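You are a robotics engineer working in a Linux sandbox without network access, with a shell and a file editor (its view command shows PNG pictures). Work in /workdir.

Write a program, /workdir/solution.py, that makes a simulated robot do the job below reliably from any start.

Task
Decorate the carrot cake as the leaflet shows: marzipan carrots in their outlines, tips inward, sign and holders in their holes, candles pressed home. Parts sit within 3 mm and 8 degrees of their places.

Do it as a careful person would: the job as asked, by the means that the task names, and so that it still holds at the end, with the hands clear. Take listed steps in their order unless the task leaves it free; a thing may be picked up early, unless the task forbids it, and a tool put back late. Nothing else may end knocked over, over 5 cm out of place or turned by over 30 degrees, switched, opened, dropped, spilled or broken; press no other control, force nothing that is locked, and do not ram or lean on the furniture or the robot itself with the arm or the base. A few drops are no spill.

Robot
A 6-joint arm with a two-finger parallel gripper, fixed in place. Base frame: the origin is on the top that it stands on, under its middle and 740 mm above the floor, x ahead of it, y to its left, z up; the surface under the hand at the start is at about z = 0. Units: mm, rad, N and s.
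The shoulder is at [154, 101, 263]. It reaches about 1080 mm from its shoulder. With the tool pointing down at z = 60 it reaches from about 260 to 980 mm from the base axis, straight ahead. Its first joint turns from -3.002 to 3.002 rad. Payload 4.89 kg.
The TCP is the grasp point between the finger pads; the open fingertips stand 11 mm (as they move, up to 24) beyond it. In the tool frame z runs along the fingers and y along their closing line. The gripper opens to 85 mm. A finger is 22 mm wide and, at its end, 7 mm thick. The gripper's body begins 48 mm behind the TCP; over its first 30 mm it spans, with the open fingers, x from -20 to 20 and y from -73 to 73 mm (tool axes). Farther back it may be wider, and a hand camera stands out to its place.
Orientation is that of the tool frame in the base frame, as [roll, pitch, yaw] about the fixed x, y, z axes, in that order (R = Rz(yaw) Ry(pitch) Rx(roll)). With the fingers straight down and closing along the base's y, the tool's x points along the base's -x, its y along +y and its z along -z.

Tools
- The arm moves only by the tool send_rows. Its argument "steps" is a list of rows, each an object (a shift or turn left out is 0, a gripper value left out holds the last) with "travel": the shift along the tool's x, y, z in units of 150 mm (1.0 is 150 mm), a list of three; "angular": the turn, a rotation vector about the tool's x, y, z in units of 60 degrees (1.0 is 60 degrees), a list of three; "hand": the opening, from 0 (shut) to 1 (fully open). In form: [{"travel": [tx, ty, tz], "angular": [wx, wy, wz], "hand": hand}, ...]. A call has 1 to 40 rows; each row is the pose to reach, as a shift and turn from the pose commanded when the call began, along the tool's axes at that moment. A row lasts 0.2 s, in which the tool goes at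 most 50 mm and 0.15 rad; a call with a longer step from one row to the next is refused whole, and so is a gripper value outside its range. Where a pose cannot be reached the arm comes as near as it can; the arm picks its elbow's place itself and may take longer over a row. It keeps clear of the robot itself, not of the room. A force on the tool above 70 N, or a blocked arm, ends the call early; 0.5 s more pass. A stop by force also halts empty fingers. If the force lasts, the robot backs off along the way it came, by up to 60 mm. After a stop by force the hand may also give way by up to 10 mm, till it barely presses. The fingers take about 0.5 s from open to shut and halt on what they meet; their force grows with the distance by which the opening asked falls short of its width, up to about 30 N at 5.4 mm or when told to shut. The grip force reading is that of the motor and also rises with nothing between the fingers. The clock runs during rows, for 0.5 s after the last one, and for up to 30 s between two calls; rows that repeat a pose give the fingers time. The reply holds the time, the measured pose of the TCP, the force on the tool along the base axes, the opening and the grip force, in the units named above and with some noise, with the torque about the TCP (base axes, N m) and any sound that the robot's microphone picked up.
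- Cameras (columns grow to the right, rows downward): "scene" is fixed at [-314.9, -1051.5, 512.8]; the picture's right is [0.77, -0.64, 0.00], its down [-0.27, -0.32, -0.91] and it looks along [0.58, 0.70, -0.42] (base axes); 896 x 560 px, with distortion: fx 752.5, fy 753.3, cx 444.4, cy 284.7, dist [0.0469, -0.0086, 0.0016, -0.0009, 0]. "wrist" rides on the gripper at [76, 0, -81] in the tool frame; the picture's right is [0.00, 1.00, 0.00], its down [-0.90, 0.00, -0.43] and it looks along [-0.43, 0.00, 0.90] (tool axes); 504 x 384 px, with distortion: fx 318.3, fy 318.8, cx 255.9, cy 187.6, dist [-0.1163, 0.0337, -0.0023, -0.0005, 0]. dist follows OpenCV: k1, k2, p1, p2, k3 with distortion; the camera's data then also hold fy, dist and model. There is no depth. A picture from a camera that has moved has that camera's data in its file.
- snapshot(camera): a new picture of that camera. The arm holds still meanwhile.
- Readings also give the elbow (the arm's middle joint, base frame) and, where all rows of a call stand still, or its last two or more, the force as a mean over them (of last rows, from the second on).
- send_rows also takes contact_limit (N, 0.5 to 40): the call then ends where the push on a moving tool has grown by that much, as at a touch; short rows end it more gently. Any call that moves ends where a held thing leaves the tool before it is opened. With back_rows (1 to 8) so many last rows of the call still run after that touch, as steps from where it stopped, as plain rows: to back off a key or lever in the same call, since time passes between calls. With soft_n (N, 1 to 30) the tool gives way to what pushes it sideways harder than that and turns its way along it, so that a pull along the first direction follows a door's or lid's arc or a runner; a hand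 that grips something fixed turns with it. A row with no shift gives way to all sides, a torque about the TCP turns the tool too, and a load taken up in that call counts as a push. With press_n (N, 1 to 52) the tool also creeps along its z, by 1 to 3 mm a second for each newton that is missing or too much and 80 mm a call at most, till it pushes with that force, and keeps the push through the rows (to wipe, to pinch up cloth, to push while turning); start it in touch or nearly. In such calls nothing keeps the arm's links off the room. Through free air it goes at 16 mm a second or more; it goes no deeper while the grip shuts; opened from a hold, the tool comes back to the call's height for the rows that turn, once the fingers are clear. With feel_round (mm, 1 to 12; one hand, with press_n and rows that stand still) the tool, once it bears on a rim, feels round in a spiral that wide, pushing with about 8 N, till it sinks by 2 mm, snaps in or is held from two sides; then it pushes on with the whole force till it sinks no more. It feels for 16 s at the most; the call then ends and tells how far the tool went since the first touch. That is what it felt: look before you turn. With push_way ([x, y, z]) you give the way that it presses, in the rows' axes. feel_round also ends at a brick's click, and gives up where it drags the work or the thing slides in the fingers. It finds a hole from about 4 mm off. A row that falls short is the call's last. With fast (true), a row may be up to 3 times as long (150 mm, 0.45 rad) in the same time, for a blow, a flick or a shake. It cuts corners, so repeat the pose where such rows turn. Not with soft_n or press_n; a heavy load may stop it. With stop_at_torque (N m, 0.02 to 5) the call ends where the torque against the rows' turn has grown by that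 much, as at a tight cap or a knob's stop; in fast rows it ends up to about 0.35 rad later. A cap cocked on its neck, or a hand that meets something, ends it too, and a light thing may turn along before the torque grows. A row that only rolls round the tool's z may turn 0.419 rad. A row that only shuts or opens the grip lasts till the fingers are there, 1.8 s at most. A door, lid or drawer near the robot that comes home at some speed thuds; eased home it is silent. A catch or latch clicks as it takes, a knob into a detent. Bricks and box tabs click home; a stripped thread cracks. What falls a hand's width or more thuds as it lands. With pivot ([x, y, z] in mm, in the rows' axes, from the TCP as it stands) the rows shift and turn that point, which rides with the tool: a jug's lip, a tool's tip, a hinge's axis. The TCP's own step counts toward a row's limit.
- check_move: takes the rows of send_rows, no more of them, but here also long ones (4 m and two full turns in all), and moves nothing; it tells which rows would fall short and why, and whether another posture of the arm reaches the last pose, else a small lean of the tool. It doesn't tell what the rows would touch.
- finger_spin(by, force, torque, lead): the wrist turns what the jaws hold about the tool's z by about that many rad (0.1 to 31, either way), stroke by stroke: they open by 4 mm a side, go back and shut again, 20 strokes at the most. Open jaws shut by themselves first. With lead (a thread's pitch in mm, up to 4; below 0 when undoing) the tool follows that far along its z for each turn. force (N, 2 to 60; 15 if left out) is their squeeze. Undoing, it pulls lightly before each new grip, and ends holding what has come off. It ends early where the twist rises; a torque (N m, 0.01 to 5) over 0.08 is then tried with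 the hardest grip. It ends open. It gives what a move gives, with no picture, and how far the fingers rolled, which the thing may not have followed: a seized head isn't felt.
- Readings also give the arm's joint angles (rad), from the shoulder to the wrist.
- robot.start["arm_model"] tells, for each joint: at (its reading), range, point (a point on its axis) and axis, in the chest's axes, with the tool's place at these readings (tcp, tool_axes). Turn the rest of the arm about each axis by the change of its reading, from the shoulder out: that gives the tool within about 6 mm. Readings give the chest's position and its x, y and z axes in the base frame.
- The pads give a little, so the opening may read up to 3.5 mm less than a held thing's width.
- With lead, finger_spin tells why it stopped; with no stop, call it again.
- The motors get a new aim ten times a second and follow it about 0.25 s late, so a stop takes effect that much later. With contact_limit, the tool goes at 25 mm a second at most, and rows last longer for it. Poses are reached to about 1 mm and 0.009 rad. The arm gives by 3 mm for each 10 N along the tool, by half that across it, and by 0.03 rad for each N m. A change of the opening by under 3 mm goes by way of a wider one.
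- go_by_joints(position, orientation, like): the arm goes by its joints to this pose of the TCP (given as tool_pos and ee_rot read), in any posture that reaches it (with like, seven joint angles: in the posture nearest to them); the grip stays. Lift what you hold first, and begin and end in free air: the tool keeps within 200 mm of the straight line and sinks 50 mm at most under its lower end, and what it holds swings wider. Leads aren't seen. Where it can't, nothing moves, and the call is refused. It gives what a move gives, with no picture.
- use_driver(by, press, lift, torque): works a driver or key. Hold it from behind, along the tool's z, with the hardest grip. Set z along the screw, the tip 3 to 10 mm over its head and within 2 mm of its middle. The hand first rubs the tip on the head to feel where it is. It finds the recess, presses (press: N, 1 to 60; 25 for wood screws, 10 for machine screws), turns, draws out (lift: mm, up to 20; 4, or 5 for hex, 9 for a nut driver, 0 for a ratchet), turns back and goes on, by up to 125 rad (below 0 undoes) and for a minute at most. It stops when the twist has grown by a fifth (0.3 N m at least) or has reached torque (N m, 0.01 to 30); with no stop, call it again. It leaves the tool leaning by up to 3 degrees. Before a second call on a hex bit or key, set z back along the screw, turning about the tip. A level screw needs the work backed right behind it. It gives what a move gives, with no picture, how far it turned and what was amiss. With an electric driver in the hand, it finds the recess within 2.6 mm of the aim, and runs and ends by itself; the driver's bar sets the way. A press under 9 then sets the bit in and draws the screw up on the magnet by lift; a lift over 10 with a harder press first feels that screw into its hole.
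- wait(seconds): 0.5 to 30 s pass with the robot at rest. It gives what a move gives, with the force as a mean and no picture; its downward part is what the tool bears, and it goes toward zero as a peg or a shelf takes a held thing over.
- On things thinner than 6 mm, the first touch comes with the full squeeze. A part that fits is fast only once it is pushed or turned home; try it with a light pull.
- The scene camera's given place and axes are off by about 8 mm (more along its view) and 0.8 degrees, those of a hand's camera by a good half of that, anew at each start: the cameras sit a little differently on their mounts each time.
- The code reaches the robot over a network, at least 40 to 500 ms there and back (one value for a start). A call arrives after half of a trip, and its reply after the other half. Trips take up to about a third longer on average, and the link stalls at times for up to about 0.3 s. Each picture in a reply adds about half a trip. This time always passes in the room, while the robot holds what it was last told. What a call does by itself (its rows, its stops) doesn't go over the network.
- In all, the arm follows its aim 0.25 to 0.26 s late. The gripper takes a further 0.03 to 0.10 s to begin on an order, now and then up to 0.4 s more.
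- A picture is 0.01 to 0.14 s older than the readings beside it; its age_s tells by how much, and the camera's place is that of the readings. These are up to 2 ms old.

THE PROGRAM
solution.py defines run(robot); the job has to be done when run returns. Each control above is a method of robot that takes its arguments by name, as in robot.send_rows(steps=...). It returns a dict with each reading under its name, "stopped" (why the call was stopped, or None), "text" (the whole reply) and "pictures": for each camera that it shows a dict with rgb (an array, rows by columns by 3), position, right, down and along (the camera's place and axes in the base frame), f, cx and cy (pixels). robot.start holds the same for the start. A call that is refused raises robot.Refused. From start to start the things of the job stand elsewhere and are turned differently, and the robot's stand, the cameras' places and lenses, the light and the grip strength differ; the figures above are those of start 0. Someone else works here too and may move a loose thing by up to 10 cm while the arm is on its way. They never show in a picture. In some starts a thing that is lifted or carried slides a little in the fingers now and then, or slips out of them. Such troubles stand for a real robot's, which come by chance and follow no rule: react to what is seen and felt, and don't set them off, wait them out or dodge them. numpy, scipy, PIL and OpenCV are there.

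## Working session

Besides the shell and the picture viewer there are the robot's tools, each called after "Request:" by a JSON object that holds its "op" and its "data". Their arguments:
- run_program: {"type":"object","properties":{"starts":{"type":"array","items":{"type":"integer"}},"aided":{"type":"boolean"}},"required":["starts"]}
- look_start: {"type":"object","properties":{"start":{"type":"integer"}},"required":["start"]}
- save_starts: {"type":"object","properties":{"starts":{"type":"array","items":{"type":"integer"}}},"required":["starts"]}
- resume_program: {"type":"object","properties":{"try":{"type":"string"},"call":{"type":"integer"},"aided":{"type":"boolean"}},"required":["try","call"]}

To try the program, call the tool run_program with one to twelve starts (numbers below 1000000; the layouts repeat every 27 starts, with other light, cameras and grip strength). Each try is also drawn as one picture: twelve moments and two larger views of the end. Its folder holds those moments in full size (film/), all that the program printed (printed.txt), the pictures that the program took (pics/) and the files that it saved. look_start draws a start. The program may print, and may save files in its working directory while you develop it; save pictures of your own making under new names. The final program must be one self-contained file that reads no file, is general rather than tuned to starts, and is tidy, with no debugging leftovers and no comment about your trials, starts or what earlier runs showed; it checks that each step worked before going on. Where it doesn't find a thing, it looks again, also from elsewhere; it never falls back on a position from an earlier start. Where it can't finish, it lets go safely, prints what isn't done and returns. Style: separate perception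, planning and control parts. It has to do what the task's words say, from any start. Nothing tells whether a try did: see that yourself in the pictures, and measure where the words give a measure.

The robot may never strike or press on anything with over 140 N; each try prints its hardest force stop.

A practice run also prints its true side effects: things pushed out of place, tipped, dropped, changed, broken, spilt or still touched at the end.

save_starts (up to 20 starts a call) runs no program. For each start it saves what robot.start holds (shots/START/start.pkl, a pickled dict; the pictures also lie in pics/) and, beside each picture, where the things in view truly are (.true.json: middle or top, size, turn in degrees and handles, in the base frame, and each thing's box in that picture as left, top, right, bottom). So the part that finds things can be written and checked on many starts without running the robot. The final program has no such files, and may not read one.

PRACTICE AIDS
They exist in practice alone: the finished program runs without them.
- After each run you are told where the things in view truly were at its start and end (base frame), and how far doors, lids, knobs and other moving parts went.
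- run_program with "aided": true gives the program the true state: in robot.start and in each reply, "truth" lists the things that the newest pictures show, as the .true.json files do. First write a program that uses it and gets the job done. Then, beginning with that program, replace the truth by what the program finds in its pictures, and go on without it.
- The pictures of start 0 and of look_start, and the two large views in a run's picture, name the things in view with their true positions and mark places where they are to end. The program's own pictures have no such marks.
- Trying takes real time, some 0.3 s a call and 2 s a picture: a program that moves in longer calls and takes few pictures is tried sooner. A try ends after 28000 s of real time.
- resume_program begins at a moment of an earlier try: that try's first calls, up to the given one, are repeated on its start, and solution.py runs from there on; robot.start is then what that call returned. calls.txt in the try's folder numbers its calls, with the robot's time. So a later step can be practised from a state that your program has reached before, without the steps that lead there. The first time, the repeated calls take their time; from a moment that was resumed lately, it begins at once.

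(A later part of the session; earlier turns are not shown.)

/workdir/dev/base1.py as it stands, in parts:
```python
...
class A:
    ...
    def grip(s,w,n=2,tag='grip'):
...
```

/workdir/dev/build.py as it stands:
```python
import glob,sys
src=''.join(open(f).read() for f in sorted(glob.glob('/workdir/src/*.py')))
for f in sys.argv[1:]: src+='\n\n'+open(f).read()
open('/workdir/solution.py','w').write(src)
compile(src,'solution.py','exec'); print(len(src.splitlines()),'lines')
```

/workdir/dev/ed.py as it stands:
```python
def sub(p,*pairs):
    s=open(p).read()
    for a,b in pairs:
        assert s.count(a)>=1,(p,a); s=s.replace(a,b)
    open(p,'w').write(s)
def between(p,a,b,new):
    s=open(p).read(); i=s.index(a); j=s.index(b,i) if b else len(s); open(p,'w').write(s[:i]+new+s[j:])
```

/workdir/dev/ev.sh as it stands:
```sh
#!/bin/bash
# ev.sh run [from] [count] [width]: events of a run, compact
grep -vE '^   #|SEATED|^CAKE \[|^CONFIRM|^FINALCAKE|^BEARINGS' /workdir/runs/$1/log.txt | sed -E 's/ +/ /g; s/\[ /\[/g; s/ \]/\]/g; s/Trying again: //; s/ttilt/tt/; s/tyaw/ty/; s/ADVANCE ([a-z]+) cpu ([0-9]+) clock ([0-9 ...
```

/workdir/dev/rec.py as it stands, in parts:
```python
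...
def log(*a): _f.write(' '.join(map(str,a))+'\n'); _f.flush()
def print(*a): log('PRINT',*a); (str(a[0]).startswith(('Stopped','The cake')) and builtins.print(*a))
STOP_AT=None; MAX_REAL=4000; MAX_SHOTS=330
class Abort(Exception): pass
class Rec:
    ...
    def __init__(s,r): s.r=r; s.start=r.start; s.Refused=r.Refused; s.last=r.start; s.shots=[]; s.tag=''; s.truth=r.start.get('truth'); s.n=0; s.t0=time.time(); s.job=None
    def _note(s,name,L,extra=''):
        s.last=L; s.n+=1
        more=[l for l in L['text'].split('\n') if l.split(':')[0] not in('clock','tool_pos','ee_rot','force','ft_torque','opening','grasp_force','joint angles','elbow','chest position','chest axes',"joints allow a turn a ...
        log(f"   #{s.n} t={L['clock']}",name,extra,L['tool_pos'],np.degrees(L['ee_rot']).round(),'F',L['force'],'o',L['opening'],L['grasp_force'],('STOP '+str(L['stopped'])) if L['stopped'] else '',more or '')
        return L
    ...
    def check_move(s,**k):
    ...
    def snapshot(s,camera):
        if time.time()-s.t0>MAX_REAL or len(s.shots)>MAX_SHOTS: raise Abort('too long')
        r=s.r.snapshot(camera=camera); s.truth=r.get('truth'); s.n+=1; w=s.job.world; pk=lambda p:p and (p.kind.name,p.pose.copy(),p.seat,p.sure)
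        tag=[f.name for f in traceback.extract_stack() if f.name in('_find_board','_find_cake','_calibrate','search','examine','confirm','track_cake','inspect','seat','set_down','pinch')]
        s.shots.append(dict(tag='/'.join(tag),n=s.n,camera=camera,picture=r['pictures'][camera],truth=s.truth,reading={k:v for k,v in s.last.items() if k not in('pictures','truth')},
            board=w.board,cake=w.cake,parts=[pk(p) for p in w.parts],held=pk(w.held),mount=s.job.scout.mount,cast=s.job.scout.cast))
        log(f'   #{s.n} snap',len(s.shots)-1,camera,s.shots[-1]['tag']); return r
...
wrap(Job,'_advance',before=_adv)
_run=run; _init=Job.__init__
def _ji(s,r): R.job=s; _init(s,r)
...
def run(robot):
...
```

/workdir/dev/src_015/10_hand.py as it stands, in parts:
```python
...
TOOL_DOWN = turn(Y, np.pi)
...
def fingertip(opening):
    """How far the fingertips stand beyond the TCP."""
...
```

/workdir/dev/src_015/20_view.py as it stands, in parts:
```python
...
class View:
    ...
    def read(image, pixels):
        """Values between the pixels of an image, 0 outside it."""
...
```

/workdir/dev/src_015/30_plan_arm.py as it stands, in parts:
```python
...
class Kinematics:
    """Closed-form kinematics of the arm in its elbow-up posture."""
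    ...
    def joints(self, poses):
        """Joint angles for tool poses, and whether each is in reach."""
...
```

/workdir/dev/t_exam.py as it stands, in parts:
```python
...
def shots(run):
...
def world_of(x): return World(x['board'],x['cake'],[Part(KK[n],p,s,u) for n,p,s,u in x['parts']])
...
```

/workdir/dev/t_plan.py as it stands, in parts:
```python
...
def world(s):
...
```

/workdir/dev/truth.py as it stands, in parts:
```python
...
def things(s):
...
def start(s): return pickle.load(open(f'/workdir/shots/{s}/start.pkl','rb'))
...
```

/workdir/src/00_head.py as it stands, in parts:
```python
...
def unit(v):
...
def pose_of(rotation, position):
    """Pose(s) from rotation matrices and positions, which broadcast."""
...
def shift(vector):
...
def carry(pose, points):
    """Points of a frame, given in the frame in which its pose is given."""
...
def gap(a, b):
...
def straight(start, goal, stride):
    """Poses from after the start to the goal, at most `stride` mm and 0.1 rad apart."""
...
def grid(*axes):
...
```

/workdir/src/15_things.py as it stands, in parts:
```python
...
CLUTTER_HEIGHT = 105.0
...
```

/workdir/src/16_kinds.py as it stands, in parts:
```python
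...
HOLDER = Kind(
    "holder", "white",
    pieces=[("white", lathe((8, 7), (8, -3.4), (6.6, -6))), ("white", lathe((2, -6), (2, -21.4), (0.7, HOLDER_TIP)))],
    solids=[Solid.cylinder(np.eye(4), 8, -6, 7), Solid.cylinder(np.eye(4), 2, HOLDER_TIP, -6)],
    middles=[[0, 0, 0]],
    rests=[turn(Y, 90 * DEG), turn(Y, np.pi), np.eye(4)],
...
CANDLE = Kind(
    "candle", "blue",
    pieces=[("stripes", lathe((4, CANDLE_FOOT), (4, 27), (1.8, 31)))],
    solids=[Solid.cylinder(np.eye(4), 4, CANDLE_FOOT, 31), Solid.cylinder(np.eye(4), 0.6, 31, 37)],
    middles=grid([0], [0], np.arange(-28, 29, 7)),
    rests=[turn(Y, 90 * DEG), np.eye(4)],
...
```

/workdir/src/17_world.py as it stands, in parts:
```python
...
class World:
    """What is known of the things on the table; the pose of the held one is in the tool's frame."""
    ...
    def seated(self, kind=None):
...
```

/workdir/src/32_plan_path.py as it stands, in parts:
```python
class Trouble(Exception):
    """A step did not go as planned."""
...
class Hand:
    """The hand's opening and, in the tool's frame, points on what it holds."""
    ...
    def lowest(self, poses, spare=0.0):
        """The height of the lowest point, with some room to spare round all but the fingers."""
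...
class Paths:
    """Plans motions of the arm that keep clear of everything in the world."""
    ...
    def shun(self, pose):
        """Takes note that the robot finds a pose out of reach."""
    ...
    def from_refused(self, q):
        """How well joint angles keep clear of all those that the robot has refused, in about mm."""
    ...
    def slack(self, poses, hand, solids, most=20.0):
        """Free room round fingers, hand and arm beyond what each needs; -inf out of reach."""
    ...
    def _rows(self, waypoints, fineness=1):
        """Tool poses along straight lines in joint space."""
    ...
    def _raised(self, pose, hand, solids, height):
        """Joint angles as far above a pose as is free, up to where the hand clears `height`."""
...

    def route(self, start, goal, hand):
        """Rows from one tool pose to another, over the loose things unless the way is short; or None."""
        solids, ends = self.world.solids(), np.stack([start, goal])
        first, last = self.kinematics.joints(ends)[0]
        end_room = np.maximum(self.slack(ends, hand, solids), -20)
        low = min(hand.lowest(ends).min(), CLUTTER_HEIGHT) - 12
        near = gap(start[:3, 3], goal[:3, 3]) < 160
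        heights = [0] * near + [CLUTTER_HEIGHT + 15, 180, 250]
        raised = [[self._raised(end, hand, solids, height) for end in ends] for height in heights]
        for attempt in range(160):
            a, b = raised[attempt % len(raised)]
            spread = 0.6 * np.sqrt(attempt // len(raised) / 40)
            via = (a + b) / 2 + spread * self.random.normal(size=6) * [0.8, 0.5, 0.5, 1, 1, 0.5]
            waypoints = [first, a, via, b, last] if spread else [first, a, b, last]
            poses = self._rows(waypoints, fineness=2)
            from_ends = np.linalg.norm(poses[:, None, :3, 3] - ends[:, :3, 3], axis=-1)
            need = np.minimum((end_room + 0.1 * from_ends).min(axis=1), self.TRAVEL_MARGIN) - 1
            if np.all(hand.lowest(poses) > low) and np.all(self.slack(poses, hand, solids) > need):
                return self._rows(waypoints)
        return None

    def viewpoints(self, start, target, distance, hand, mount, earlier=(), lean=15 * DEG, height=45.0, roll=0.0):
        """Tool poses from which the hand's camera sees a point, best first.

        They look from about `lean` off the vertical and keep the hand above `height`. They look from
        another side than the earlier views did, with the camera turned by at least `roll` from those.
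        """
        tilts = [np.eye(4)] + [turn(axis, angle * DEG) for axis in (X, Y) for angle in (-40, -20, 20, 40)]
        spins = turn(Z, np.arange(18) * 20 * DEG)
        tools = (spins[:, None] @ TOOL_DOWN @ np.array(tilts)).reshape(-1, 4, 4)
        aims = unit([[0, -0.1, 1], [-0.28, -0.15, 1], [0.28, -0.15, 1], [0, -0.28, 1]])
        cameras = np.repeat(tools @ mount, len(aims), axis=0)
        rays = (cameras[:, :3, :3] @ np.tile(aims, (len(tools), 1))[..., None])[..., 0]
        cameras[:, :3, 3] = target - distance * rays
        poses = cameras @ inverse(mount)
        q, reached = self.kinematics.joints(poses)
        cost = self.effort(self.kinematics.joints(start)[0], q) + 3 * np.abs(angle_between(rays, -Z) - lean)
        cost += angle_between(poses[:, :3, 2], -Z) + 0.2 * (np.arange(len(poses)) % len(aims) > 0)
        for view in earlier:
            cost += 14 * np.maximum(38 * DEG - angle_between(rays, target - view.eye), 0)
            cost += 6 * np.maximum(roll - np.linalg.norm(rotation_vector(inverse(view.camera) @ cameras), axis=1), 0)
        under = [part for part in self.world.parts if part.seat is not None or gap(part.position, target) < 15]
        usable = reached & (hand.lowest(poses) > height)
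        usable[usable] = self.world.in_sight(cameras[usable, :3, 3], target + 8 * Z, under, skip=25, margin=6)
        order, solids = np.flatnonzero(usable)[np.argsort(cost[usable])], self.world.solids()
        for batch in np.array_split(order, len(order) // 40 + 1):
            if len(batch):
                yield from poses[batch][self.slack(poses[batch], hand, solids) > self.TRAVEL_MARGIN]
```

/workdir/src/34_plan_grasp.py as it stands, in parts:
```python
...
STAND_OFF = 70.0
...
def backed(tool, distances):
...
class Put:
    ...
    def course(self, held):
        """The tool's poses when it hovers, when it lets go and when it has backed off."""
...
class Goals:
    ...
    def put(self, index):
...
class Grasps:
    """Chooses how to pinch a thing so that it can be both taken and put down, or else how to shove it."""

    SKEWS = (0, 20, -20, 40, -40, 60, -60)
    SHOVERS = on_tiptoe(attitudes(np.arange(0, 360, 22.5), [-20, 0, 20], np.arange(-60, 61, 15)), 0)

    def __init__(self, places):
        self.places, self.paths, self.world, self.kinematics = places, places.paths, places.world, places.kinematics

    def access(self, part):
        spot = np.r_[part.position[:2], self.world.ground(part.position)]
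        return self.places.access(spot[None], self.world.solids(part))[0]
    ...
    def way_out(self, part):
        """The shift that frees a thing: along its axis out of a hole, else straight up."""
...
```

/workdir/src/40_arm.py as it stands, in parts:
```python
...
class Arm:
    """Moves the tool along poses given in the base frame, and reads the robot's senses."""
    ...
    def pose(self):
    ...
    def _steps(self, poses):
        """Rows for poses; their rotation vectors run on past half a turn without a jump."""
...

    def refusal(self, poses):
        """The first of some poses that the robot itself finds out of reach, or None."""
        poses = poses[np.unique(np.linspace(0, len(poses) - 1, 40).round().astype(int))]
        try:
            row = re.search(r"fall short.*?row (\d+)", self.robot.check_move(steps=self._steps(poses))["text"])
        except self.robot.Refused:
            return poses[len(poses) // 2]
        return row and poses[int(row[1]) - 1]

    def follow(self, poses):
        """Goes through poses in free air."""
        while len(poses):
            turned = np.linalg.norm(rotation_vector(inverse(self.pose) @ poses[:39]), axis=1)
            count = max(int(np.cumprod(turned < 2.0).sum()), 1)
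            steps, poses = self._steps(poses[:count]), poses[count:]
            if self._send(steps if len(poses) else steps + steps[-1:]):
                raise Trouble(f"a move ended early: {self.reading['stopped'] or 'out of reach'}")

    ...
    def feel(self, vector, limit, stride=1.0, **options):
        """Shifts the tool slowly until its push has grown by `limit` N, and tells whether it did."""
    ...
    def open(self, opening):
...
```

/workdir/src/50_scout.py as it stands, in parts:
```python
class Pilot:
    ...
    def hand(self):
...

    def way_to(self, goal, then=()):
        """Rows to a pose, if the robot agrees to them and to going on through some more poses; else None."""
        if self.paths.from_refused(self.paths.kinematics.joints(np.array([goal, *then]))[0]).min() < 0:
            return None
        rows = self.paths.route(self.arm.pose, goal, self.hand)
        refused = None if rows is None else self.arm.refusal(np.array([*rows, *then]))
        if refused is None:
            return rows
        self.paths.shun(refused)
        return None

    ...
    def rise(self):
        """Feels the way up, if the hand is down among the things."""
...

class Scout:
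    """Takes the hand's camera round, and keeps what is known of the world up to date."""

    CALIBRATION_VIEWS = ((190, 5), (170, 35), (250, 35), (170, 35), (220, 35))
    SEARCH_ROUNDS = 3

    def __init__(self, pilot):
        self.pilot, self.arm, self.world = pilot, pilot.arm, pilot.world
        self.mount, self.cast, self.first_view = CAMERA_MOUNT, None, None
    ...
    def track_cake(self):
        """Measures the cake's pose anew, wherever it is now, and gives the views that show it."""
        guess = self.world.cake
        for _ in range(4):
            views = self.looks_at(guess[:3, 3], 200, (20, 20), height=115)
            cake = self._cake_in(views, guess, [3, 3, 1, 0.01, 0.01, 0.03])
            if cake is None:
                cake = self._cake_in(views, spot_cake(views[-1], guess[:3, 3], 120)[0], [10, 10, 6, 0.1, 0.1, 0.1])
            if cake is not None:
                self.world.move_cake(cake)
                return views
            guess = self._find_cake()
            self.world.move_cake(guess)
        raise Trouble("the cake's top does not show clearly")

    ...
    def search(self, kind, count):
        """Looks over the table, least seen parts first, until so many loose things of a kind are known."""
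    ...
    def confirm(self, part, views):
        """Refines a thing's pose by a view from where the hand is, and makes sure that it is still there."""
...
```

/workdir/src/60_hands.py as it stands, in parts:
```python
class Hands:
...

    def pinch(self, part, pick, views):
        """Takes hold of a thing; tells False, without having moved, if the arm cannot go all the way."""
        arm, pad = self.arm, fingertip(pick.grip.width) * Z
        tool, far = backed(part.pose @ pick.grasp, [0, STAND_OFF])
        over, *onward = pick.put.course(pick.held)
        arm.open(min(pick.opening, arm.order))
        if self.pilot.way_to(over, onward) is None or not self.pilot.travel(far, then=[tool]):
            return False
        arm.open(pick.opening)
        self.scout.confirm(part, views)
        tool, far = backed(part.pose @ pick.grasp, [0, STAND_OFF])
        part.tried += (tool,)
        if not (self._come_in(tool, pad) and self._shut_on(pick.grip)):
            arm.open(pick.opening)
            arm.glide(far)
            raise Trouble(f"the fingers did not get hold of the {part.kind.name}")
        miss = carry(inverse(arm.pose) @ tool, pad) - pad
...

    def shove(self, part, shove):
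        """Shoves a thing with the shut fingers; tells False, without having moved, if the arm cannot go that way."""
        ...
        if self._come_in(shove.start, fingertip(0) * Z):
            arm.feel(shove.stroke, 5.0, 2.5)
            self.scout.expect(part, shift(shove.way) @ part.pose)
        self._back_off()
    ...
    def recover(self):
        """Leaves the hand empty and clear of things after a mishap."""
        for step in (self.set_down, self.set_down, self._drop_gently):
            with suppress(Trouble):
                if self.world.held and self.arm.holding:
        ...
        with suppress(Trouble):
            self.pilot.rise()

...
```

```bash
cd /workdir
cat > /tmp/e.py <<'EOF'
from ed import *
between('src/32_plan_path.py','    def route(self','    def viewpoints(','''    def route(self, start, goal, hand, without=None):
        """Rows from one tool pose to another, over the loose things unless the way is short; or None."""
        solids, ends = self.world.solids(without), np.stack([start, goal])
        first, last = self.kinematics.joints(ends)[0]
        low = min(hand.lowest(ends).min(), CLUTTER_HEIGHT) - 12
        heights = [0] * (gap(start[:3, 3], goal[:3, 3]) < 160) + [CLUTTER_HEIGHT + 15, 180, 250]
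        raised = np.array([[self._raised(end, hand, solids, height) for end in ends] for height in heights])
        tops = self.kinematics.poses(raised)
        top_room = np.maximum(self.slack(tops, hand, solids), -20)
        for attempt in range(100):
            level, spread = attempt % len(heights), 0.6 * np.sqrt(attempt // len(heights) / 25)
            a, b = raised[level]
            vias = [(a + b) / 2 + spread * self.random.normal(size=6) * [0.8, 0.5, 0.5, 1, 1, 0.5]] * (spread > 0)
            poses = self._rows([a, *vias, b], fineness=2)
            from_ends = np.linalg.norm(poses[:, None, :3, 3] - tops[level, :, :3, 3], axis=-1)
            need = (top_room[level] + (0.1 if attempt < 50 else 0.03) * from_ends).min(axis=1)
            if np.all(hand.lowest(poses) > low) and np.all(
                    self.slack(poses, hand, solids) > np.minimum(need, self.TRAVEL_MARGIN) - 1):
                return self._rows([first, a, *vias, b, last])
        return None

    def escapes(self, start, hand):
        """Short shifts of the tool that give it more room or bring it over the things, best first."""
        ways = 35 * unit(grid(*[(-1, 0, 1)] * 3))
        poses = shift(ways[:, None] * np.linspace(0, 1, 6)[:, None]) @ start
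        room = np.maximum(self.slack(poses, hand, self.world.solids(), self.TRAVEL_MARGIN), -20)
        ease = room + 0.2 * np.minimum(hand.lowest(poses), CLUTTER_HEIGHT + 15)
        gains = np.where(room.min(axis=1) > np.minimum(room[:, 0], 5) - 1, ease[:, -1] - ease[:, 0], 0)
        return ways[np.argsort(-gains)[:np.sum(gains > 0.5)]]

''')
between('src/40_arm.py','    def refusal(self','    def follow(','''    def refusal(self, poses, then=()):
        """The first pose that the robot itself finds out of reach on a way and on through some more, or None."""
        some = np.unique(np.linspace(0, len(poses) - 1, 40 - len(then)).round().astype(int))
        poses = np.array([*poses[some], *then])
        try:
            row = re.search(r"fall short.*?row (\\d+)", self.robot.check_move(steps=self._steps(poses))["text"])
        except self.robot.Refused:
            return poses[len(poses) // 2]
        return row and poses[int(row[1]) - 1]

''')
between('src/50_scout.py','    def way_to(self','class Scout','''    def way_to(self, goal, then=(), hand=None, without=None):
        """Rows to a pose, if the robot agrees to them and to going on through some more poses; else None."""
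        if self.paths.from_refused(self.paths.kinematics.joints(np.array([goal, *then]))[0]).min() < 0:
            return None
        rows = self.paths.route(self.arm.pose, goal, hand or self.hand, without)
        refused = None if rows is None else self.arm.refusal(rows, then)
        if refused is None:
            return rows
        self.paths.shun(refused)
        return None

    def travel(self, goal, then=()):
        """Goes to a pose if there is a way, and one on through some more poses; tells whether it went."""
        rows = self.way_to(goal, then)
        if rows is not None:
            self.arm.follow(rows)
        return rows is not None

    def get_clear(self):
        """Feels the way out of a tight spot, and up from among the things."""
        for _ in range(6):
            ways = (way for way in self.paths.escapes(self.arm.pose, self.hand)
                    if self.arm.refusal(straight(self.arm.pose, shift(way) @ self.arm.pose, 12)) is None)
            way = next(ways, None)
            if way is None:
                return
            self.arm.feel(way, 5.0, 5.0)


''')
sub('src/34_plan_grasp.py',("SKEWS = (0, 20, -20, 40, -40, 60, -60)","SKEWS = (0, 20, -20, 40, -40)"))
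between('src/60_hands.py','    def pinch(self','        self.scout.confirm(part','''    def pinch(self, part, pick, views):
        """Takes hold of a thing; tells False, without having touched it, if the arm cannot go all the way."""
        arm, pad = self.arm, fingertip(pick.grip.width) * Z
        tool, halfway, far = backed(part.pose @ pick.grasp, [0, STAND_OFF / 2, STAND_OFF])
        leaving = backed(shift(self.grasps.way_out(part)) @ tool, [0, 25, 50])
        over, *onward = pick.put.course(pick.held)
        laden = Hand(pick.grip.width, carry(pick.held, part.kind.skin))
        arm.open(min(pick.opening, arm.order))
        if not self.pilot.travel(far, [halfway, tool, *leaving]) or self.pilot.way_to(over, onward, laden, part) is None:
            return False
        arm.open(pick.opening)
''')
sub('src/60_hands.py',("""            arm.feel(shove.stroke, 5.0, 2.5)
""","""            for _ in range(4):
                left = shove.stroke - (arm.pose - shove.start)[:3, 3]
                if np.linalg.norm(left) < 5 or not arm.feel(left, 6.0, 2.5):
                    break
"""),
("""        for step in (self.set_down, self.set_down, self._drop_gently):
""","""        for step in (self.pilot.get_clear, self.set_down, self.pilot.get_clear, self.set_down, self._drop_gently):
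"""),("self.pilot.rise()","self.pilot.get_clear()"))
s=open('dev/rec.py').read()
s=s.replace("_run=run;",'''def _settle(self,goal,point):
    gain=[1.0,0.7,0.5][R.n%3]; seq=[]
    for _ in range(4):
        miss=carry(goal,point)-carry(self.pose,point); seq.append(miss)
        if np.linalg.norm(miss)<0.45: break
        self.follow(straight(self.pose,shift(miss*gain)@self.pose,5.0))
    else: seq.append(carry(goal,point)-carry(self.pose,point))
    log('   #settle',gain,np.round(seq,2).tolist())
Arm.settle=_settle
_run=run;''')
s=s.replace("if time.time()-s.t0>MAX_REAL or len(s.shots)>MAX_SHOTS: raise Abort('too long')","s.guard()")
s=s.replace("    def _note(s,name,L,extra=''):\n","    def guard(s):\n        if time.time()-s.t0>MAX_REAL or len(s.shots)>MAX_SHOTS or time.process_time()>MAX_CPU: raise Abort('too long')\n    def _note(s,name,L,extra=''):\n        s.guard()\n")
s=s.replace("MAX_SHOTS=330","MAX_SHOTS=330; MAX_CPU=600")
open('dev/rec.py','w').write(s)
open('dev/drop.py','w').write('''
MAX_REAL=2400; MAX_SHOTS=130; MAX_CPU=350
NEED={'carrot':0,'holder':1,'sign':1,'candle':1}; DROPS={'sign':1,'candle':2}
World.wanted=lambda s,k:max(NEED[k.name]-len(s.seated(k)),0)
_fs=World.free_seats
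World.free_seats=lambda s,k:[i for i in _fs(s,k) if k is not CANDLE or i in [p.seat for p in s.seated(HOLDER)]]
_search=Scout.search
Scout.search=lambda s,k,n:_search(s,k,min(n,NEED[k.name]))
_follow=Arm.follow; _rng=np.random.default_rng()
def _fol(s,poses):
    h=R.job.world.held
    if h and DROPS.get(h.kind.name) and len(poses)>7 and 'travel' in [f.name for f in traceback.extract_stack()]:
        DROPS[h.kind.name]-=1; k=int(_rng.uniform(0.1,0.9)*len(poses))+1
        _follow(s,poses[:k]); log('DROPPING',h.kind.name,(s.pose@h.pose)[:3,3]); s.open(30+s.opening*0.6); s.open(0); raise Trouble('test drop')
    _follow(s,poses)
Arm.follow=_fol
''')
EOF
./py /tmp/e.py; cat > /tmp/t.py <<'EOF'
from t_exam import *
S=shots('017_start8'); x=S[-1]; w=world_of(x); K=Kinematics(TR.start(8)); P=Paths(K,w)
def T(p,e): return pose_of(Rotation.from_euler('xyz',e,degrees=True).as_matrix(),p)
for p in ([199.6,-463.1,76.4],[159.6,-476.4,87.6]):
    t=time.time(); r=P.route(T(p,[180,38,-162]),T([485,-191,200],[180,0,180]),Hand(16)); print(None if r is None else len(r),time.time()-t)
    print(P.escapes(T(p,[180,38,-162]),Hand(16))[:3])
EOF
./py /tmp/t.py; ./py dev/build.py dev/rec.py dev/drop.py
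```

```text
2472 lines
Traceback (most recent call last):
  File "/tmp/t.py", line 5, in <module>
    t=time.time(); r=P.route(T(p,[180,38,-162]),T([485,-191,200],[180,0,180]),Hand(16)); print(None if r is None else len(r),time.time()-t)
                     ~~~~~~~^^^^^^^^^^^^^^^^^^^^^^^^^^^^^^^^^^^^^^^^^^^^^^^^^^^^^^^^^^^
  File "/workdir/src/32_plan_path.py", line 100, in route
    vias = [(a + b) / 2 + spread * self.random.normal(size=6) * [0.8, 0.5, 0.5, 1, 1, 0.5]] * (spread > 0)
           ~~~~~~~~~~~~~~~~~~~~~~~~~~~~~~~~~~~~~~~~~~~~~~~~~~~~~~~~~~~~~~~~~~~~~~~~~~~~~~~~~^~~~~~~~~~~~~~
TypeError: can't multiply sequence by non-int of type 'numpy.bool'
```

Request:
{"op": "run_program", "data": {"starts": [0,28,30,31], "aided": true}}

```text
start 0: the program ran to its end; ended at 0 s after 0 calls; force stops 0; side effects: none; picture: runs/018_start0/film.png
truly, at the start (base frame, mm): carrot cake middle [212.0, -470.0, 46.0], turned -90.0 degrees; candle holder middle [-37.0, -366.0, 8.0], turned 68.0 degrees; candle holder middle [-14.0, -423.0, 17.0], turned 20.0 degrees; candle holder middle [330.0, -646.0, 18.0], turned 18.0 degrees; candle holder middle [73.0, -492.0, 18.0], turned 50.0 degrees; marzipan carrot middle [73.0, -430.0, 17.0], turned -79.0 degrees; marzipan carrot middle [220.0, -300.0, 17.0], turned -173.0 degrees; marzipan carrot middle [357.0, -175.0, 7.0], turned -18.0 degrees; birthday sign middle [309.0, -290.0, 48.0], turned -90.0 degrees; birthday candle middle [107.0, -680.0, 41.0], turned 90.0 degrees; birthday candle middle [162.0, -680.0, 41.0], turned 90.0 degrees; birthday candle middle [217.0, -680.0, 41.0], turned 90.0 degrees; birthday candle middle [272.0, -680.0, 41.0], turned 90.0 degrees; leaflet middle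 [472.0, -470.0, 133.0], turned -90.0 degrees
truly, at the end (base frame, mm): carrot cake middle [212.0, -470.0, 46.0], turned -90.0 degrees; candle holder middle [-37.0, -366.0, 8.0], turned 68.0 degrees; candle holder middle [-14.0, -423.0, 17.0], turned 20.0 degrees; candle holder middle [330.0, -646.0, 18.0], turned 18.0 degrees; candle holder middle [73.0, -492.0, 18.0], turned 50.0 degrees; marzipan carrot middle [73.0, -430.0, 17.0], turned -79.0 degrees; marzipan carrot middle [220.0, -300.0, 17.0], turned -173.0 degrees; marzipan carrot middle [357.0, -175.0, 7.0], turned -18.0 degrees; birthday sign middle [309.0, -290.0, 48.0], turned -90.0 degrees; birthday candle middle [107.0, -680.0, 41.0], turned 90.0 degrees; birthday candle middle [162.0, -680.0, 41.0], turned 90.0 degrees; birthday candle middle [217.0, -680.0, 41.0], turned 90.0 degrees; birthday candle middle [272.0, -680.0, 41.0], turned 90.0 degrees; leaflet middle [472.0, -470.0, 133.0], turned -90.0 degrees
CRASHED

start 28: the program ran to its end; ended at 0 s after 0 calls; force stops 0; side effects: none; picture: runs/018_start28/film.png
truly, at the start (base frame, mm): carrot cake middle [262.0, -470.0, 46.0], turned -90.0 degrees; candle holder middle [164.0, -283.0, 19.0], turned 89.0 degrees; candle holder middle [65.0, -415.0, 17.0], turned 1.0 degrees; candle holder middle [59.0, -658.0, 17.0], turned -32.0 degrees; candle holder middle [183.0, -730.0, 8.0], turned 38.0 degrees; marzipan carrot middle [100.0, -535.0, 13.0], turned -7.0 degrees; marzipan carrot middle [294.0, -179.0, 7.0], turned -131.0 degrees; birthday sign middle [359.0, -290.0, 48.0], turned -90.0 degrees; birthday candle middle [157.0, -680.0, 41.0], turned 90.0 degrees; birthday candle middle [212.0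, -680.0, 41.0], turned 90.0 degrees; birthday candle middle [267.0, -680.0, 41.0], turned 90.0 degrees; birthday candle middle [322.0, -680.0, 41.0], turned 90.0 degrees; leaflet middle [522.0, -470.0, 133.0], turned -90.0 degrees; cake board middle [262.0, -470.0, 16.0], turned -90.0 degrees
truly, at the end (base frame, mm): carrot cake middle [262.0, -470.0, 46.0], turned -90.0 degrees; candle holder middle [164.0, -283.0, 19.0], turned 89.0 degrees; candle holder middle [65.0, -415.0, 17.0], turned 1.0 degrees; candle holder middle [59.0, -658.0, 17.0], turned -32.0 degrees; candle holder middle [183.0, -730.0, 8.0], turned 38.0 degrees; marzipan carrot middle [100.0, -535.0, 13.0], turned -7.0 degrees; marzipan carrot middle [294.0, -179.0, 7.0], turned -131.0 degrees; birthday sign middle [359.0, -290.0, 48.0], turned -90.0 degrees; birthday candle middle [157.0, -680.0, 41.0], turned 90.0 degrees; birthday candle middle [212.0, -680.0, 41.0], turned 90.0 degrees; birthday candle middle [267.0, -680.0, 41.0], turned 90.0 degrees; birthday candle middle [322.0, -680.0, 41.0], turned 90.0 degrees; leaflet middle [522.0, -470.0, 133.0], turned -90.0 degrees; cake board middle [262.0, -470.0, 16.0], turned -90.0 degrees
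CRASHED

start 30: the program ran to its end; ended at 0 s after 0 calls; force stops 0; side effects: none; picture: runs/018_start30/film.png
truly, at the start (base frame, mm): carrot cake middle [534.0, -142.0, 46.0], turned -43.0 degrees; candle holder middle [560.0, -400.0, 12.0], turned -54.0 degrees; candle holder middle [763.0, -195.0, 18.0], turned 41.0 degrees; candle holder middle [715.0, -206.0, 18.0], turned -123.0 degrees; candle holder middle [697.0, -312.0, 8.0], turned 132.0 degrees; marzipan carrot middle [378.0, -268.0, 7.0], turned 143.0 degrees; marzipan carrot middle [257.0, -197.0, 7.0], turned 32.0 degrees; marzipan carrot middle [334.0, -20.0, 17.0], turned 80.0 degrees; birthday sign middle [459.0, 48.0, 48.0], turned -45.0 degrees; birthday candle middle [592.0, -370.0, 41.0], turned 135.0 degrees; birthday candle middle [631.0, -331.0, 41.0], turned 135.0 degrees; birthday candle middle [670.0, -292.0, 41.0], turned 135.0 degrees; birthday candle middle [709.0, -253.0, 41.0], turned 135.0 degrees; cake board middle [518.0, -147.0, 16.0], turned -45.0 degrees
truly, at the end (base frame, mm): carrot cake middle [534.0, -142.0, 46.0], turned -43.0 degrees; candle holder middle [560.0, -400.0, 12.0], turned -54.0 degrees; candle holder middle [763.0, -195.0, 18.0], turned 41.0 degrees; candle holder middle [715.0, -206.0, 18.0], turned -123.0 degrees; candle holder middle [697.0, -312.0, 8.0], turned 132.0 degrees; marzipan carrot middle [378.0, -268.0, 7.0], turned 143.0 degrees; marzipan carrot middle [257.0, -197.0, 7.0], turned 32.0 degrees; marzipan carrot middle [334.0, -20.0, 17.0], turned 80.0 degrees; birthday sign middle [459.0, 48.0, 48.0], turned -45.0 degrees; birthday candle middle [592.0, -370.0, 41.0], turned 135.0 degrees;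 birthday candle middle [631.0, -331.0, 41.0], turned 135.0 degrees; birthday candle middle [670.0, -292.0, 41.0], turned 135.0 degrees; birthday candle middle [709.0, -253.0, 41.0], turned 135.0 degrees; cake board middle [518.0, -147.0, 16.0], turned -45.0 degrees
CRASHED

start 31: the program ran to its end; ended at 0 s after 0 calls; force stops 0; side effects: none; picture: runs/018_start31/film.png
truly, at the start (base frame, mm): carrot cake middle [517.0, -172.0, 46.0], turned -41.0 degrees; candle holder middle [675.0, -401.0, 17.0], turned -164.0 degrees; candle holder middle [756.0, -280.0, 8.0], turned 110.0 degrees; candle holder middle [265.0, -214.0, 8.0], turned 27.0 degrees; candle holder middle [526.0, -389.0, 17.0], turned -60.0 degrees; marzipan carrot middle [413.0, -304.0, 7.0], turned 91.0 degrees; marzipan carrot middle [365.0, 13.0, 17.0], turned -175.0 degrees; marzipan carrot middle [354.0, 104.0, 7.0], turned -114.0 degrees; birthday sign middle [459.0, 48.0, 48.0], turned -45.0 degrees; birthday candle middle [592.0, -370.0, 41.0], turned 135.0 degrees; birthday candle middle [631.0, -331.0, 41.0], turned 135.0 degrees; birthday candle middle [670.0, -292.0, 41.0], turned 135.0 degrees; birthday candle middle [709.0, -253.0, 41.0], turned 135.0 degrees; cake board middle [518.0, -147.0, 16.0], turned -45.0 degrees
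truly, at the end (base frame, mm): carrot cake middle [517.0, -172.0, 46.0], turned -41.0 degrees; candle holder middle [675.0, -401.0, 17.0], turned -164.0 degrees; candle holder middle [756.0, -280.0, 8.0], turned 110.0 degrees; candle holder middle [265.0, -214.0, 8.0], turned 27.0 degrees; candle holder middle [526.0, -389.0, 17.0], turned -60.0 degrees; marzipan carrot middle [413.0, -304.0, 7.0], turned 91.0 degrees; marzipan carrot middle [365.0, 13.0, 17.0], turned -175.0 degrees; marzipan carrot middle [354.0, 104.0, 7.0], turned -114.0 degrees; birthday sign middle [459.0, 48.0, 48.0], turned -45.0 degrees; birthday candle middle [592.0, -370.0, 41.0], turned 135.0 degrees; birthday candle middle [631.0, -331.0, 41.0], turned 135.0 degrees; birthday candle middle [670.0, -292.0, 41.0], turned 135.0 degrees; birthday candle middle [709.0, -253.0, 41.0], turned 135.0 degrees; cake board middle [518.0, -147.0, 16.0], turned -45.0 degrees
CRASHED
```

```bash
cd /workdir; cat > /tmp/e.py <<'EOF'
from ed import *
sub('src/32_plan_path.py',("""            vias = [(a + b) / 2 + spread * self.random.normal(size=6) * [0.8, 0.5, 0.5, 1, 1, 0.5]] * (spread > 0)
""","""            vias = [(a + b) / 2 + spread * self.random.normal(size=6) * [0.8, 0.5, 0.5, 1, 1, 0.5]] if spread else []
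"""))
EOF
./py /tmp/e.py; ./py /tmp/t.py; cat > /tmp/t2.py <<'EOF'
from t_exam import *
S=shots('017_start8'); x=S[-1]; w=world_of(x); K=Kinematics(TR.start(8)); P=Paths(K,w)
T=shift([485,-191,200])@TOOL_DOWN
print(P.route(T,T,Hand(16)).shape, P.route(T,shift([0,0,1e-9])@T,Hand(16)).shape)
EOF
./py /tmp/t2.py
```

```text
13 0.1583247184753418
[[ 24.75   0.    24.75]
 [ 20.21 -20.21  20.21]
 [ 20.21  20.21  20.21]]
14 0.1535797119140625
[[ 24.75   0.    24.75]
 [ 20.21 -20.21  20.21]
 [ 35.     0.     0.  ]]
(0, 4, 4) (1, 4, 4)
```

```bash
cd /workdir; ./py dev/build.py dev/rec.py dev/drop.py
```

```text
2472 lines
```

Request:
{"op": "run_program", "data": {"starts": [0,28,30,31], "aided": true}}

```text
start 0: the program ran to its end; ended at 310 s after 181 calls; force stops 0; side effects: none; picture: runs/019_start0/film.png
truly, at the start (base frame, mm): carrot cake middle [212.0, -470.0, 46.0], turned -90.0 degrees; candle holder middle [-37.0, -366.0, 8.0], turned 68.0 degrees; candle holder middle [-14.0, -423.0, 17.0], turned 20.0 degrees; candle holder middle [330.0, -646.0, 18.0], turned 18.0 degrees; candle holder middle [73.0, -492.0, 18.0], turned 50.0 degrees; marzipan carrot middle [73.0, -430.0, 17.0], turned -79.0 degrees; marzipan carrot middle [220.0, -300.0, 17.0], turned -173.0 degrees; marzipan carrot middle [357.0, -175.0, 7.0], turned -18.0 degrees; birthday sign middle [309.0, -290.0, 48.0], turned -90.0 degrees; birthday candle middle [107.0, -680.0, 41.0], turned 90.0 degrees; birthday candle middle [162.0, -680.0, 41.0], turned 90.0 degrees; birthday candle middle [217.0, -680.0, 41.0], turned 90.0 degrees; birthday candle middle [272.0, -680.0, 41.0], turned 90.0 degrees; leaflet middle [472.0, -470.0, 133.0], turned -90.0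 degrees
truly, at the end (base frame, mm): carrot cake middle [212.0, -470.0, 46.0], turned -90.0 degrees; candle holder middle [-37.0, -366.0, 8.0], turned 68.0 degrees; candle holder middle [-14.0, -423.0, 17.0], turned 20.0 degrees; candle holder middle [330.0, -646.0, 18.0], turned 18.0 degrees; candle holder middle [174.0, -509.0, 77.0], turned 137.0 degrees; marzipan carrot middle [73.0, -430.0, 17.0], turned -79.0 degrees; marzipan carrot middle [220.0, -300.0, 17.0], turned -173.0 degrees; marzipan carrot middle [357.0, -175.0, 7.0], turned -18.0 degrees; birthday sign middle [275.0, -470.0, 92.0], turned -90.0 degrees; birthday candle middle [107.0, -680.0, 41.0], turned 90.0 degrees; birthday candle middle [174.0, -509.0, 115.0], turned 89.0 degrees; birthday candle middle [217.0, -680.0, 41.0], turned 90.0 degrees; birthday candle middle [272.0, -680.0, 41.0], turned 90.0 degrees; cake board middle [212.0, -470.0, 16.0], turned -90.0 degrees; leaflet middle [472.0, -470.0, 133.0], turned -90.0 degrees
The cake is decorated.

start 28: the program ran to its end; ended at 295 s after 179 calls; force stops 0; side effects: none; picture: runs/019_start28/film.png
truly, at the start (base frame, mm): carrot cake middle [262.0, -470.0, 46.0], turned -90.0 degrees; candle holder middle [164.0, -283.0, 19.0], turned 89.0 degrees; candle holder middle [65.0, -415.0, 17.0], turned 1.0 degrees; candle holder middle [59.0, -658.0, 17.0], turned -32.0 degrees; candle holder middle [183.0, -730.0, 8.0], turned 38.0 degrees; marzipan carrot middle [100.0, -535.0, 13.0], turned -7.0 degrees; marzipan carrot middle [294.0, -179.0, 7.0], turned -131.0 degrees; birthday sign middle [359.0, -290.0, 48.0], turned -90.0 degrees; birthday candle middle [157.0, -680.0, 41.0], turned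 90.0 degrees; birthday candle middle [212.0, -680.0, 41.0], turned 90.0 degrees; birthday candle middle [267.0, -680.0, 41.0], turned 90.0 degrees; birthday candle middle [322.0, -680.0, 41.0], turned 90.0 degrees; leaflet middle [522.0, -470.0, 133.0], turned -90.0 degrees; cake board middle [262.0, -470.0, 16.0], turned -90.0 degrees
truly, at the end (base frame, mm): carrot cake middle [262.0, -470.0, 46.0], turned -90.0 degrees; candle holder middle [224.0, -508.0, 77.0], turned 136.0 degrees; candle holder middle [65.0, -415.0, 17.0], turned 1.0 degrees; candle holder middle [58.0, -658.0, 17.0], turned -33.0 degrees; candle holder middle [183.0, -730.0, 8.0], turned 38.0 degrees; marzipan carrot middle [100.0, -535.0, 13.0], turned -6.0 degrees; marzipan carrot middle [294.0, -179.0, 7.0], turned -131.0 degrees; marzipan carrot middle [309.0, -276.0, 17.0], turned -134.0 degrees; birthday sign middle [325.0, -470.0, 92.0], turned -90.0 degrees; birthday candle middle [157.0, -680.0, 41.0], turned 90.0 degrees; birthday candle middle [212.0, -680.0, 41.0], turned 90.0 degrees; birthday candle middle [224.0, -508.0, 115.0], turned 92.0 degrees; birthday candle middle [322.0, -680.0, 41.0], turned 90.0 degrees; cake board middle [262.0, -470.0, 16.0], turned -90.0 degrees; leaflet middle [522.0, -470.0, 133.0], turned -90.0 degrees
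The cake is decorated.

start 30: the program ran to its end; ended at 621 s after 459 calls; force stops 0; side effects: none; picture: runs/019_start30/film.png
truly, at the start (base frame, mm): carrot cake middle [534.0, -142.0, 46.0], turned -43.0 degrees; candle holder middle [560.0, -400.0, 12.0], turned -54.0 degrees; candle holder middle [763.0, -195.0, 18.0], turned 41.0 degrees; candle holder middle [715.0, -206.0, 18.0], turned -123.0 degrees; candle holder middle [697.0, -312.0, 8.0], turned 132.0 degrees; marzipan carrot middle [378.0, -268.0, 7.0], turned 143.0 degrees; marzipan carrot middle [257.0, -197.0, 7.0], turned 32.0 degrees; marzipan carrot middle [334.0, -20.0, 17.0], turned 80.0 degrees; birthday sign middle [459.0, 48.0, 48.0], turned -45.0 degrees; birthday candle middle [592.0, -370.0, 41.0], turned 135.0 degrees; birthday candle middle [631.0, -331.0, 41.0], turned 135.0 degrees; birthday candle middle [670.0, -292.0, 41.0], turned 135.0 degrees; birthday candle middle [709.0, -253.0, 41.0], turned 135.0 degrees; cake board middle [518.0, -147.0, 16.0], turned -45.0 degrees
truly, at the end (base frame, mm): carrot cake middle [534.0, -142.0, 46.0], turned -43.0 degrees; candle holder middle [560.0, -400.0, 12.0], turned -54.0 degrees; candle holder middle [763.0, -195.0, 18.0], turned 41.0 degrees; candle holder middle [536.0, -196.0, 77.0], turned -148.0 degrees; candle holder middle [697.0, -312.0, 8.0], turned 132.0 degrees; marzipan carrot middle [378.0, -268.0, 7.0], turned 143.0 degrees; marzipan carrot middle [257.0, -197.0, 7.0], turned 32.0 degrees; marzipan carrot middle [334.0, -20.0, 17.0], turned 80.0 degrees; birthday sign middle [402.0, -399.0, 2.0], turned -57.0 degrees; birthday candle middle [592.0, -370.0, 41.0], turned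 135.0 degrees; birthday candle middle [631.0, -331.0, 41.0], turned 135.0 degrees; birthday candle middle [670.0, -292.0, 41.0], turned 135.0 degrees; birthday candle middle [709.0, -253.0, 41.0], turned 135.0 degrees; cake board middle [518.0, -147.0, 16.0], turned -45.0 degrees
Stopped: it has taken too many tries. Not on the cake: 1 sign(s), 1 candle(s).

start 31: the program ran to its end; ended at 573 s after 301 calls; force stops 0; side effects: none; picture: runs/019_start31/film.png
truly, at the start (base frame, mm): carrot cake middle [517.0, -172.0, 46.0], turned -41.0 degrees; candle holder middle [675.0, -401.0, 17.0], turned -164.0 degrees; candle holder middle [756.0, -280.0, 8.0], turned 110.0 degrees; candle holder middle [265.0, -214.0, 8.0], turned 27.0 degrees; candle holder middle [526.0, -389.0, 17.0], turned -60.0 degrees; marzipan carrot middle [413.0, -304.0, 7.0], turned 91.0 degrees; marzipan carrot middle [365.0, 13.0, 17.0], turned -175.0 degrees; marzipan carrot middle [354.0, 104.0, 7.0], turned -114.0 degrees; birthday sign middle [459.0, 48.0, 48.0], turned -45.0 degrees; birthday candle middle [592.0, -370.0, 41.0], turned 135.0 degrees; birthday candle middle [631.0, -331.0, 41.0], turned 135.0 degrees; birthday candle middle [670.0, -292.0, 41.0], turned 135.0 degrees; birthday candle middle [709.0, -253.0, 41.0], turned 135.0 degrees; cake board middle [518.0, -147.0, 16.0], turned -45.0 degrees
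truly, at the end (base frame, mm): carrot cake middle [517.0, -172.0, 46.0], turned -41.0 degrees; candle holder middle [675.0, -401.0, 17.0], turned -164.0 degrees; candle holder middle [756.0, -280.0, 8.0], turned 110.0 degrees; candle holder middle [570.0, -168.0, 77.0], turned 90.0 degrees; candle holder middle [526.0, -389.0, 17.0], turned -60.0 degrees; marzipan carrot middle [413.0, -304.0, 7.0], turned 91.0 degrees; marzipan carrot middle [365.0, 13.0, 17.0], turned -175.0 degrees; marzipan carrot middle [354.0, 104.0, 7.0], turned -114.0 degrees; birthday sign middle [558.0, -124.0, 92.0], turned -41.0 degrees; birthday candle middle [592.0, -370.0, 41.0], turned 135.0 degrees; birthday candle middle [631.0, -331.0, 41.0], turned 135.0 degrees; birthday candle middle [670.0, -292.0, 41.0], turned 135.0 degrees; birthday candle middle [709.0, -253.0, 41.0], turned 135.0 degrees; cake board middle [518.0, -147.0, 16.0], turned -45.0 degrees
Stopped: no further sign is to be seen. Not on the cake: 1 sign(s), 1 candle(s).
```

```bash
cd /workdir; for s in 0 28; do dev/ev.sh 019_start$s 1 12 250; done; dev/ev.sh 019_start30 1 12 250; dev/ev.sh 019_start31 1 20 250; grep -E 'sign' runs/019_start31/log.txt | grep -E 'SEATED|DOUBT'; grep -n 'rows' runs/019_start0/log.txt | tail -12 | cut -c1-130
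```

```text
ADV c31 t34 | EX holder [80.3 -498.3 18.] tilt 90 yaw -40 err [0.1 -0.1 -0.] tt 92 ty 50.0 | TOOK holder grip 1 o32>4.0 0 pad(2,5) bench | HOVER -1 d0 0 pt90
ADV c37 t113 | EX holder [30.1 -735.7 8.] tilt 90 yaw -44 err [0.3 -0.1 -0.] tt 92 ty 45.0 | TOOK holder grip 0 o32>16.2 14v pad(-0,3)  | HOVER 2 d6 75^ pt0 | LOW True 
ADV c40 t180 | EX sign [309.9 -290.2 67.6] tilt 1 yaw 1 err [0.8 0.1 -0.4] tt 3 ty -90.0 | TOOK sign grip 0 o20>4.2 0 pad(0,17)  | HOVER 0 d0 0 pt0 | LOW True 
ADV c43 t240 | EX candle [162.6 -679.3 40.2] tilt 0 yaw 125 err [0.6 0.7 -0.8] tt 0 ty 90.0 | TOOK candle grip 0 o24>7.7 0 pad(0,17)  | HOVER 2 d0 0 pt0 | LOW True heard: snap
DOUBT sign 0 0.54 [1.2 -0.2 -0.1] [-2.5 -8.6 -0.5] err [5.5 -1.2 0.4] tt 1 ty -90.0
PRINT The cake is decorated.
real 375 cpu 47 shots 29 clock 309.2


ADV c26 t37 | EX holder [58.9 -658.2 7.] tilt 180 yaw -108 err [-0.1 -0.2 -0.5] tt 180 ty -32.0 | TOOK holder grip 1 o32>3.9 15v pad(0,9) bench
PRINT a move ended early: stopped in row 6: the held thing left the tool; the commanded pose is now the measured one.
ADV c31 t103 | EX holder [173.9 -283.3 17.9] tilt 90 yaw -1 err [0.4 -0.1 -1.1] tt 92 ty 89.0 | TOOK holder grip 0 o32>16.1 15v pad(-0,3)  | HOVER 2 d6 75^ pt0 | LOW True 
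ADV c36 t173 | EX sign [360. -290.6 67.4] tilt 2 yaw 1 err [0.5 -0.3 -0.5] tt 3 ty -90.0 | TOOK sign grip 0 o20>4.0 1 pad(0,17)  | HOVER 0 d0 0 pt0 | LOW True 
ADV c38 t234 | EX candle [267. -680.2 39.8] tilt 0 yaw -59 err [-0. -0.2 -1.2] tt 0 ty 90.0 | TOOK candle grip 0 o24>7.7 0 pad(0,17)  | HOVER 2 d0 0 pt0 | LOW True heard: snap
PRINT The cake is decorated.
real 352 cpu 42 shots 29 clock 294.9


ADV c31 t30 | EX holder [707.4 -201.4 18.] tilt 90 yaw 146 err [0.2 -0.7 -0.] tt 92 ty -123.0 | TOOK holder grip 0 o32>15.8 0 pad(4,5) bench | HOVER -1 d0 0 pt90
ADV c37 t98 | EX holder [415.4 -382.2 8.] tilt 90 yaw 116 err [-0.4 0.2 -0.] tt 92 ty -155.0 | TOOK holder grip 0 o32>16.0 15v pad(-0,3)  | HOVER 2 d6 75^ pt0 | CAKE? | HOVER 2 d6 75^ pt0 | LOW True 
ADV c41 t169 | EX sign [460. 48.9 68.2] tilt 1 yaw 45 err [0.8 0.8 0.2] tt 3 ty -45.0 | TOOK sign grip 0 o20>4.0 1 pad(0,17)  | HOVER 0 d0 0 pt0 | CAKE?
DROPPING sign [516.8 -105.4 166.6]
PRINT test drop.
ADV c43 t217 | EX sign [516.8 -105.4 85.] GONE | EX sign [535.6 -71.1 86.6] tilt 90 yaw 121 err [0.3 0. 3.5] tt 88 ty -50.0 | TOOK sign grip 1 o85>69.8 11v pad(0,4) bench | HOVER -1 d0 0 pt75
ADV c51 t280 | EX sign [411.3 -386.3 2.] tilt 90 yaw 129 err [39. -7.2 0.] tt 90 ty -101.0 | TOOK sign grip 1 o85>70.0 0 pad(0,1) bench | HOVER -1 d0 14^ pt105
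ADV c53 t320 | EX sign [417.8 -386.7 2.] tilt 90 yaw -42 err [-0.6 0.3 0.] tt 90 ty -104.0 | TOOK sign grip 1 o85>70.1 0 pad(0,1) bench | HOVER -1 d0 15^ pt105
ADV c56 t364 | EX sign [412.5 -387.7 2.] tilt 90 yaw -106 err [-0.3 -0.4 0.] tt 90 ty -82.0
PRINT the hand cannot get at a sign.
ADV c58 t375 | EX sign [412.4 -387.3 2.] tilt 90 yaw -107 err [-0.4 -0. 0.] tt 90 ty -82.0 | TOOK sign grip 1 o85>70.2 0 pad(-8,1) bench | HOVER -1 d0 14^ pt105


ADV c33 t32 | EX holder [435.4 -165.1 92.] GONE | EX holder [268.8 -222.1 8.] tilt 90 yaw -63 err [-0.5 0.3 0.] tt 90 ty 27.0 | TOOK holder grip 0 o32>15.8 60^ pad(-7,5)  | HOVER 1 d6 30v pt0 | LOW True 
ADV c44 t137 | EX sign [459.4 49.8 67.8] tilt 2 yaw 45 err [-0.2 1.4 -0.2] tt 3 ty -45.0 | TOOK sign grip 0 o20>3.8 1 pad(0,17) 
DROPPING sign [557.8 -123.7 179.9]
PRINT test drop.
ADV c48 t183 | EX sign [557.7 -123.4 85.] GONE | EX sign [556.4 -103.7 87.3] GONE | EX sign [536.9 -132.6 85.2] GONE | EX sign [547. -151.5 81.5] GONE
PRINT Stopped: no further sign is to be seen. Not on the cake: 1 sign(s), 1 candle(s).
real 744 cpu 235 shots 83 clock 572.7

170:   #162 t=283.2 rows 2  [173.8, -508.0, 150.3] [180.  -0. -45.] F [-0.4, 0.2, 0.6] o 7.7 30.3  
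171:   #163 t=284.4 rows 2  [173.8, -508.0, 150.3] [180.  -0. -45.] F [0.1, 0.0, -0.2] o 7.7 29.3  
172:   #164 t=285.6 rows 2  [174.5, -507.1, 150.3] [180.  -0. -45.] F [0.0, 0.0, -1.0] o 7.7 30.0  
174:   #165 t=290.2 rows 19 {'contact_limit': 8.0, 'soft_n': 1.5} [174.4, -508.3, 134.8] [180.  -0. -45.] F [0.1, 0.1, 3.5] o 7.7 
176:   #166 t=291.4 rows 1  [174.8, -508.0, 133.7] [180.  -0. -45.] F [-0.9, 0.7, -0.4] o 16.3 0.0  ['mean force: [0.02, 0.11, 0.5
177:   #167 t=293.3 rows 6  [174.0, -506.8, 159.4] [180.  -0. -45.] F [0.4, -0.4, 0.0] o 16.3 0.0  
178:   #168 t=295.1 rows 5  [175.4, -506.6, 203.3] [180.  -0. -45.] F [0.0, 0.2, -0.8] o 16.3 0.1  
179:   #170 t=297.1 rows 4  [204.9, -456.6, 174.9] [-180.   -0.  -60.] F [-0.5, 0.0, 0.4] o 16.3 0.1  
180:   #171 t=298.5 rows 1  [205.1, -456.2, 174.7] [-180.    0.  -60.] F [-0.3, -0.4, 0.3] o 84.5 0.0  ['mean force: [0.16, -0.07,
182:   #174 t=302.6 rows 13  [167.0, -428.6, 170.4] [180.  -0.  20.] F [0.2, -0.6, 0.4] o 84.5 0.1  
188:   #177 t=306.4 rows 8  [269.7, -433.7, 191.9] [160.   0. -20.] F [-0.2, 0.3, 0.0] o 84.5 0.0  
190:   #180 t=309.2 rows 6  [261.3, -516.5, 199.9] [-180.   20.  -20.] F [1.0, -0.5, -0.2] o 84.5 0.0  
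```

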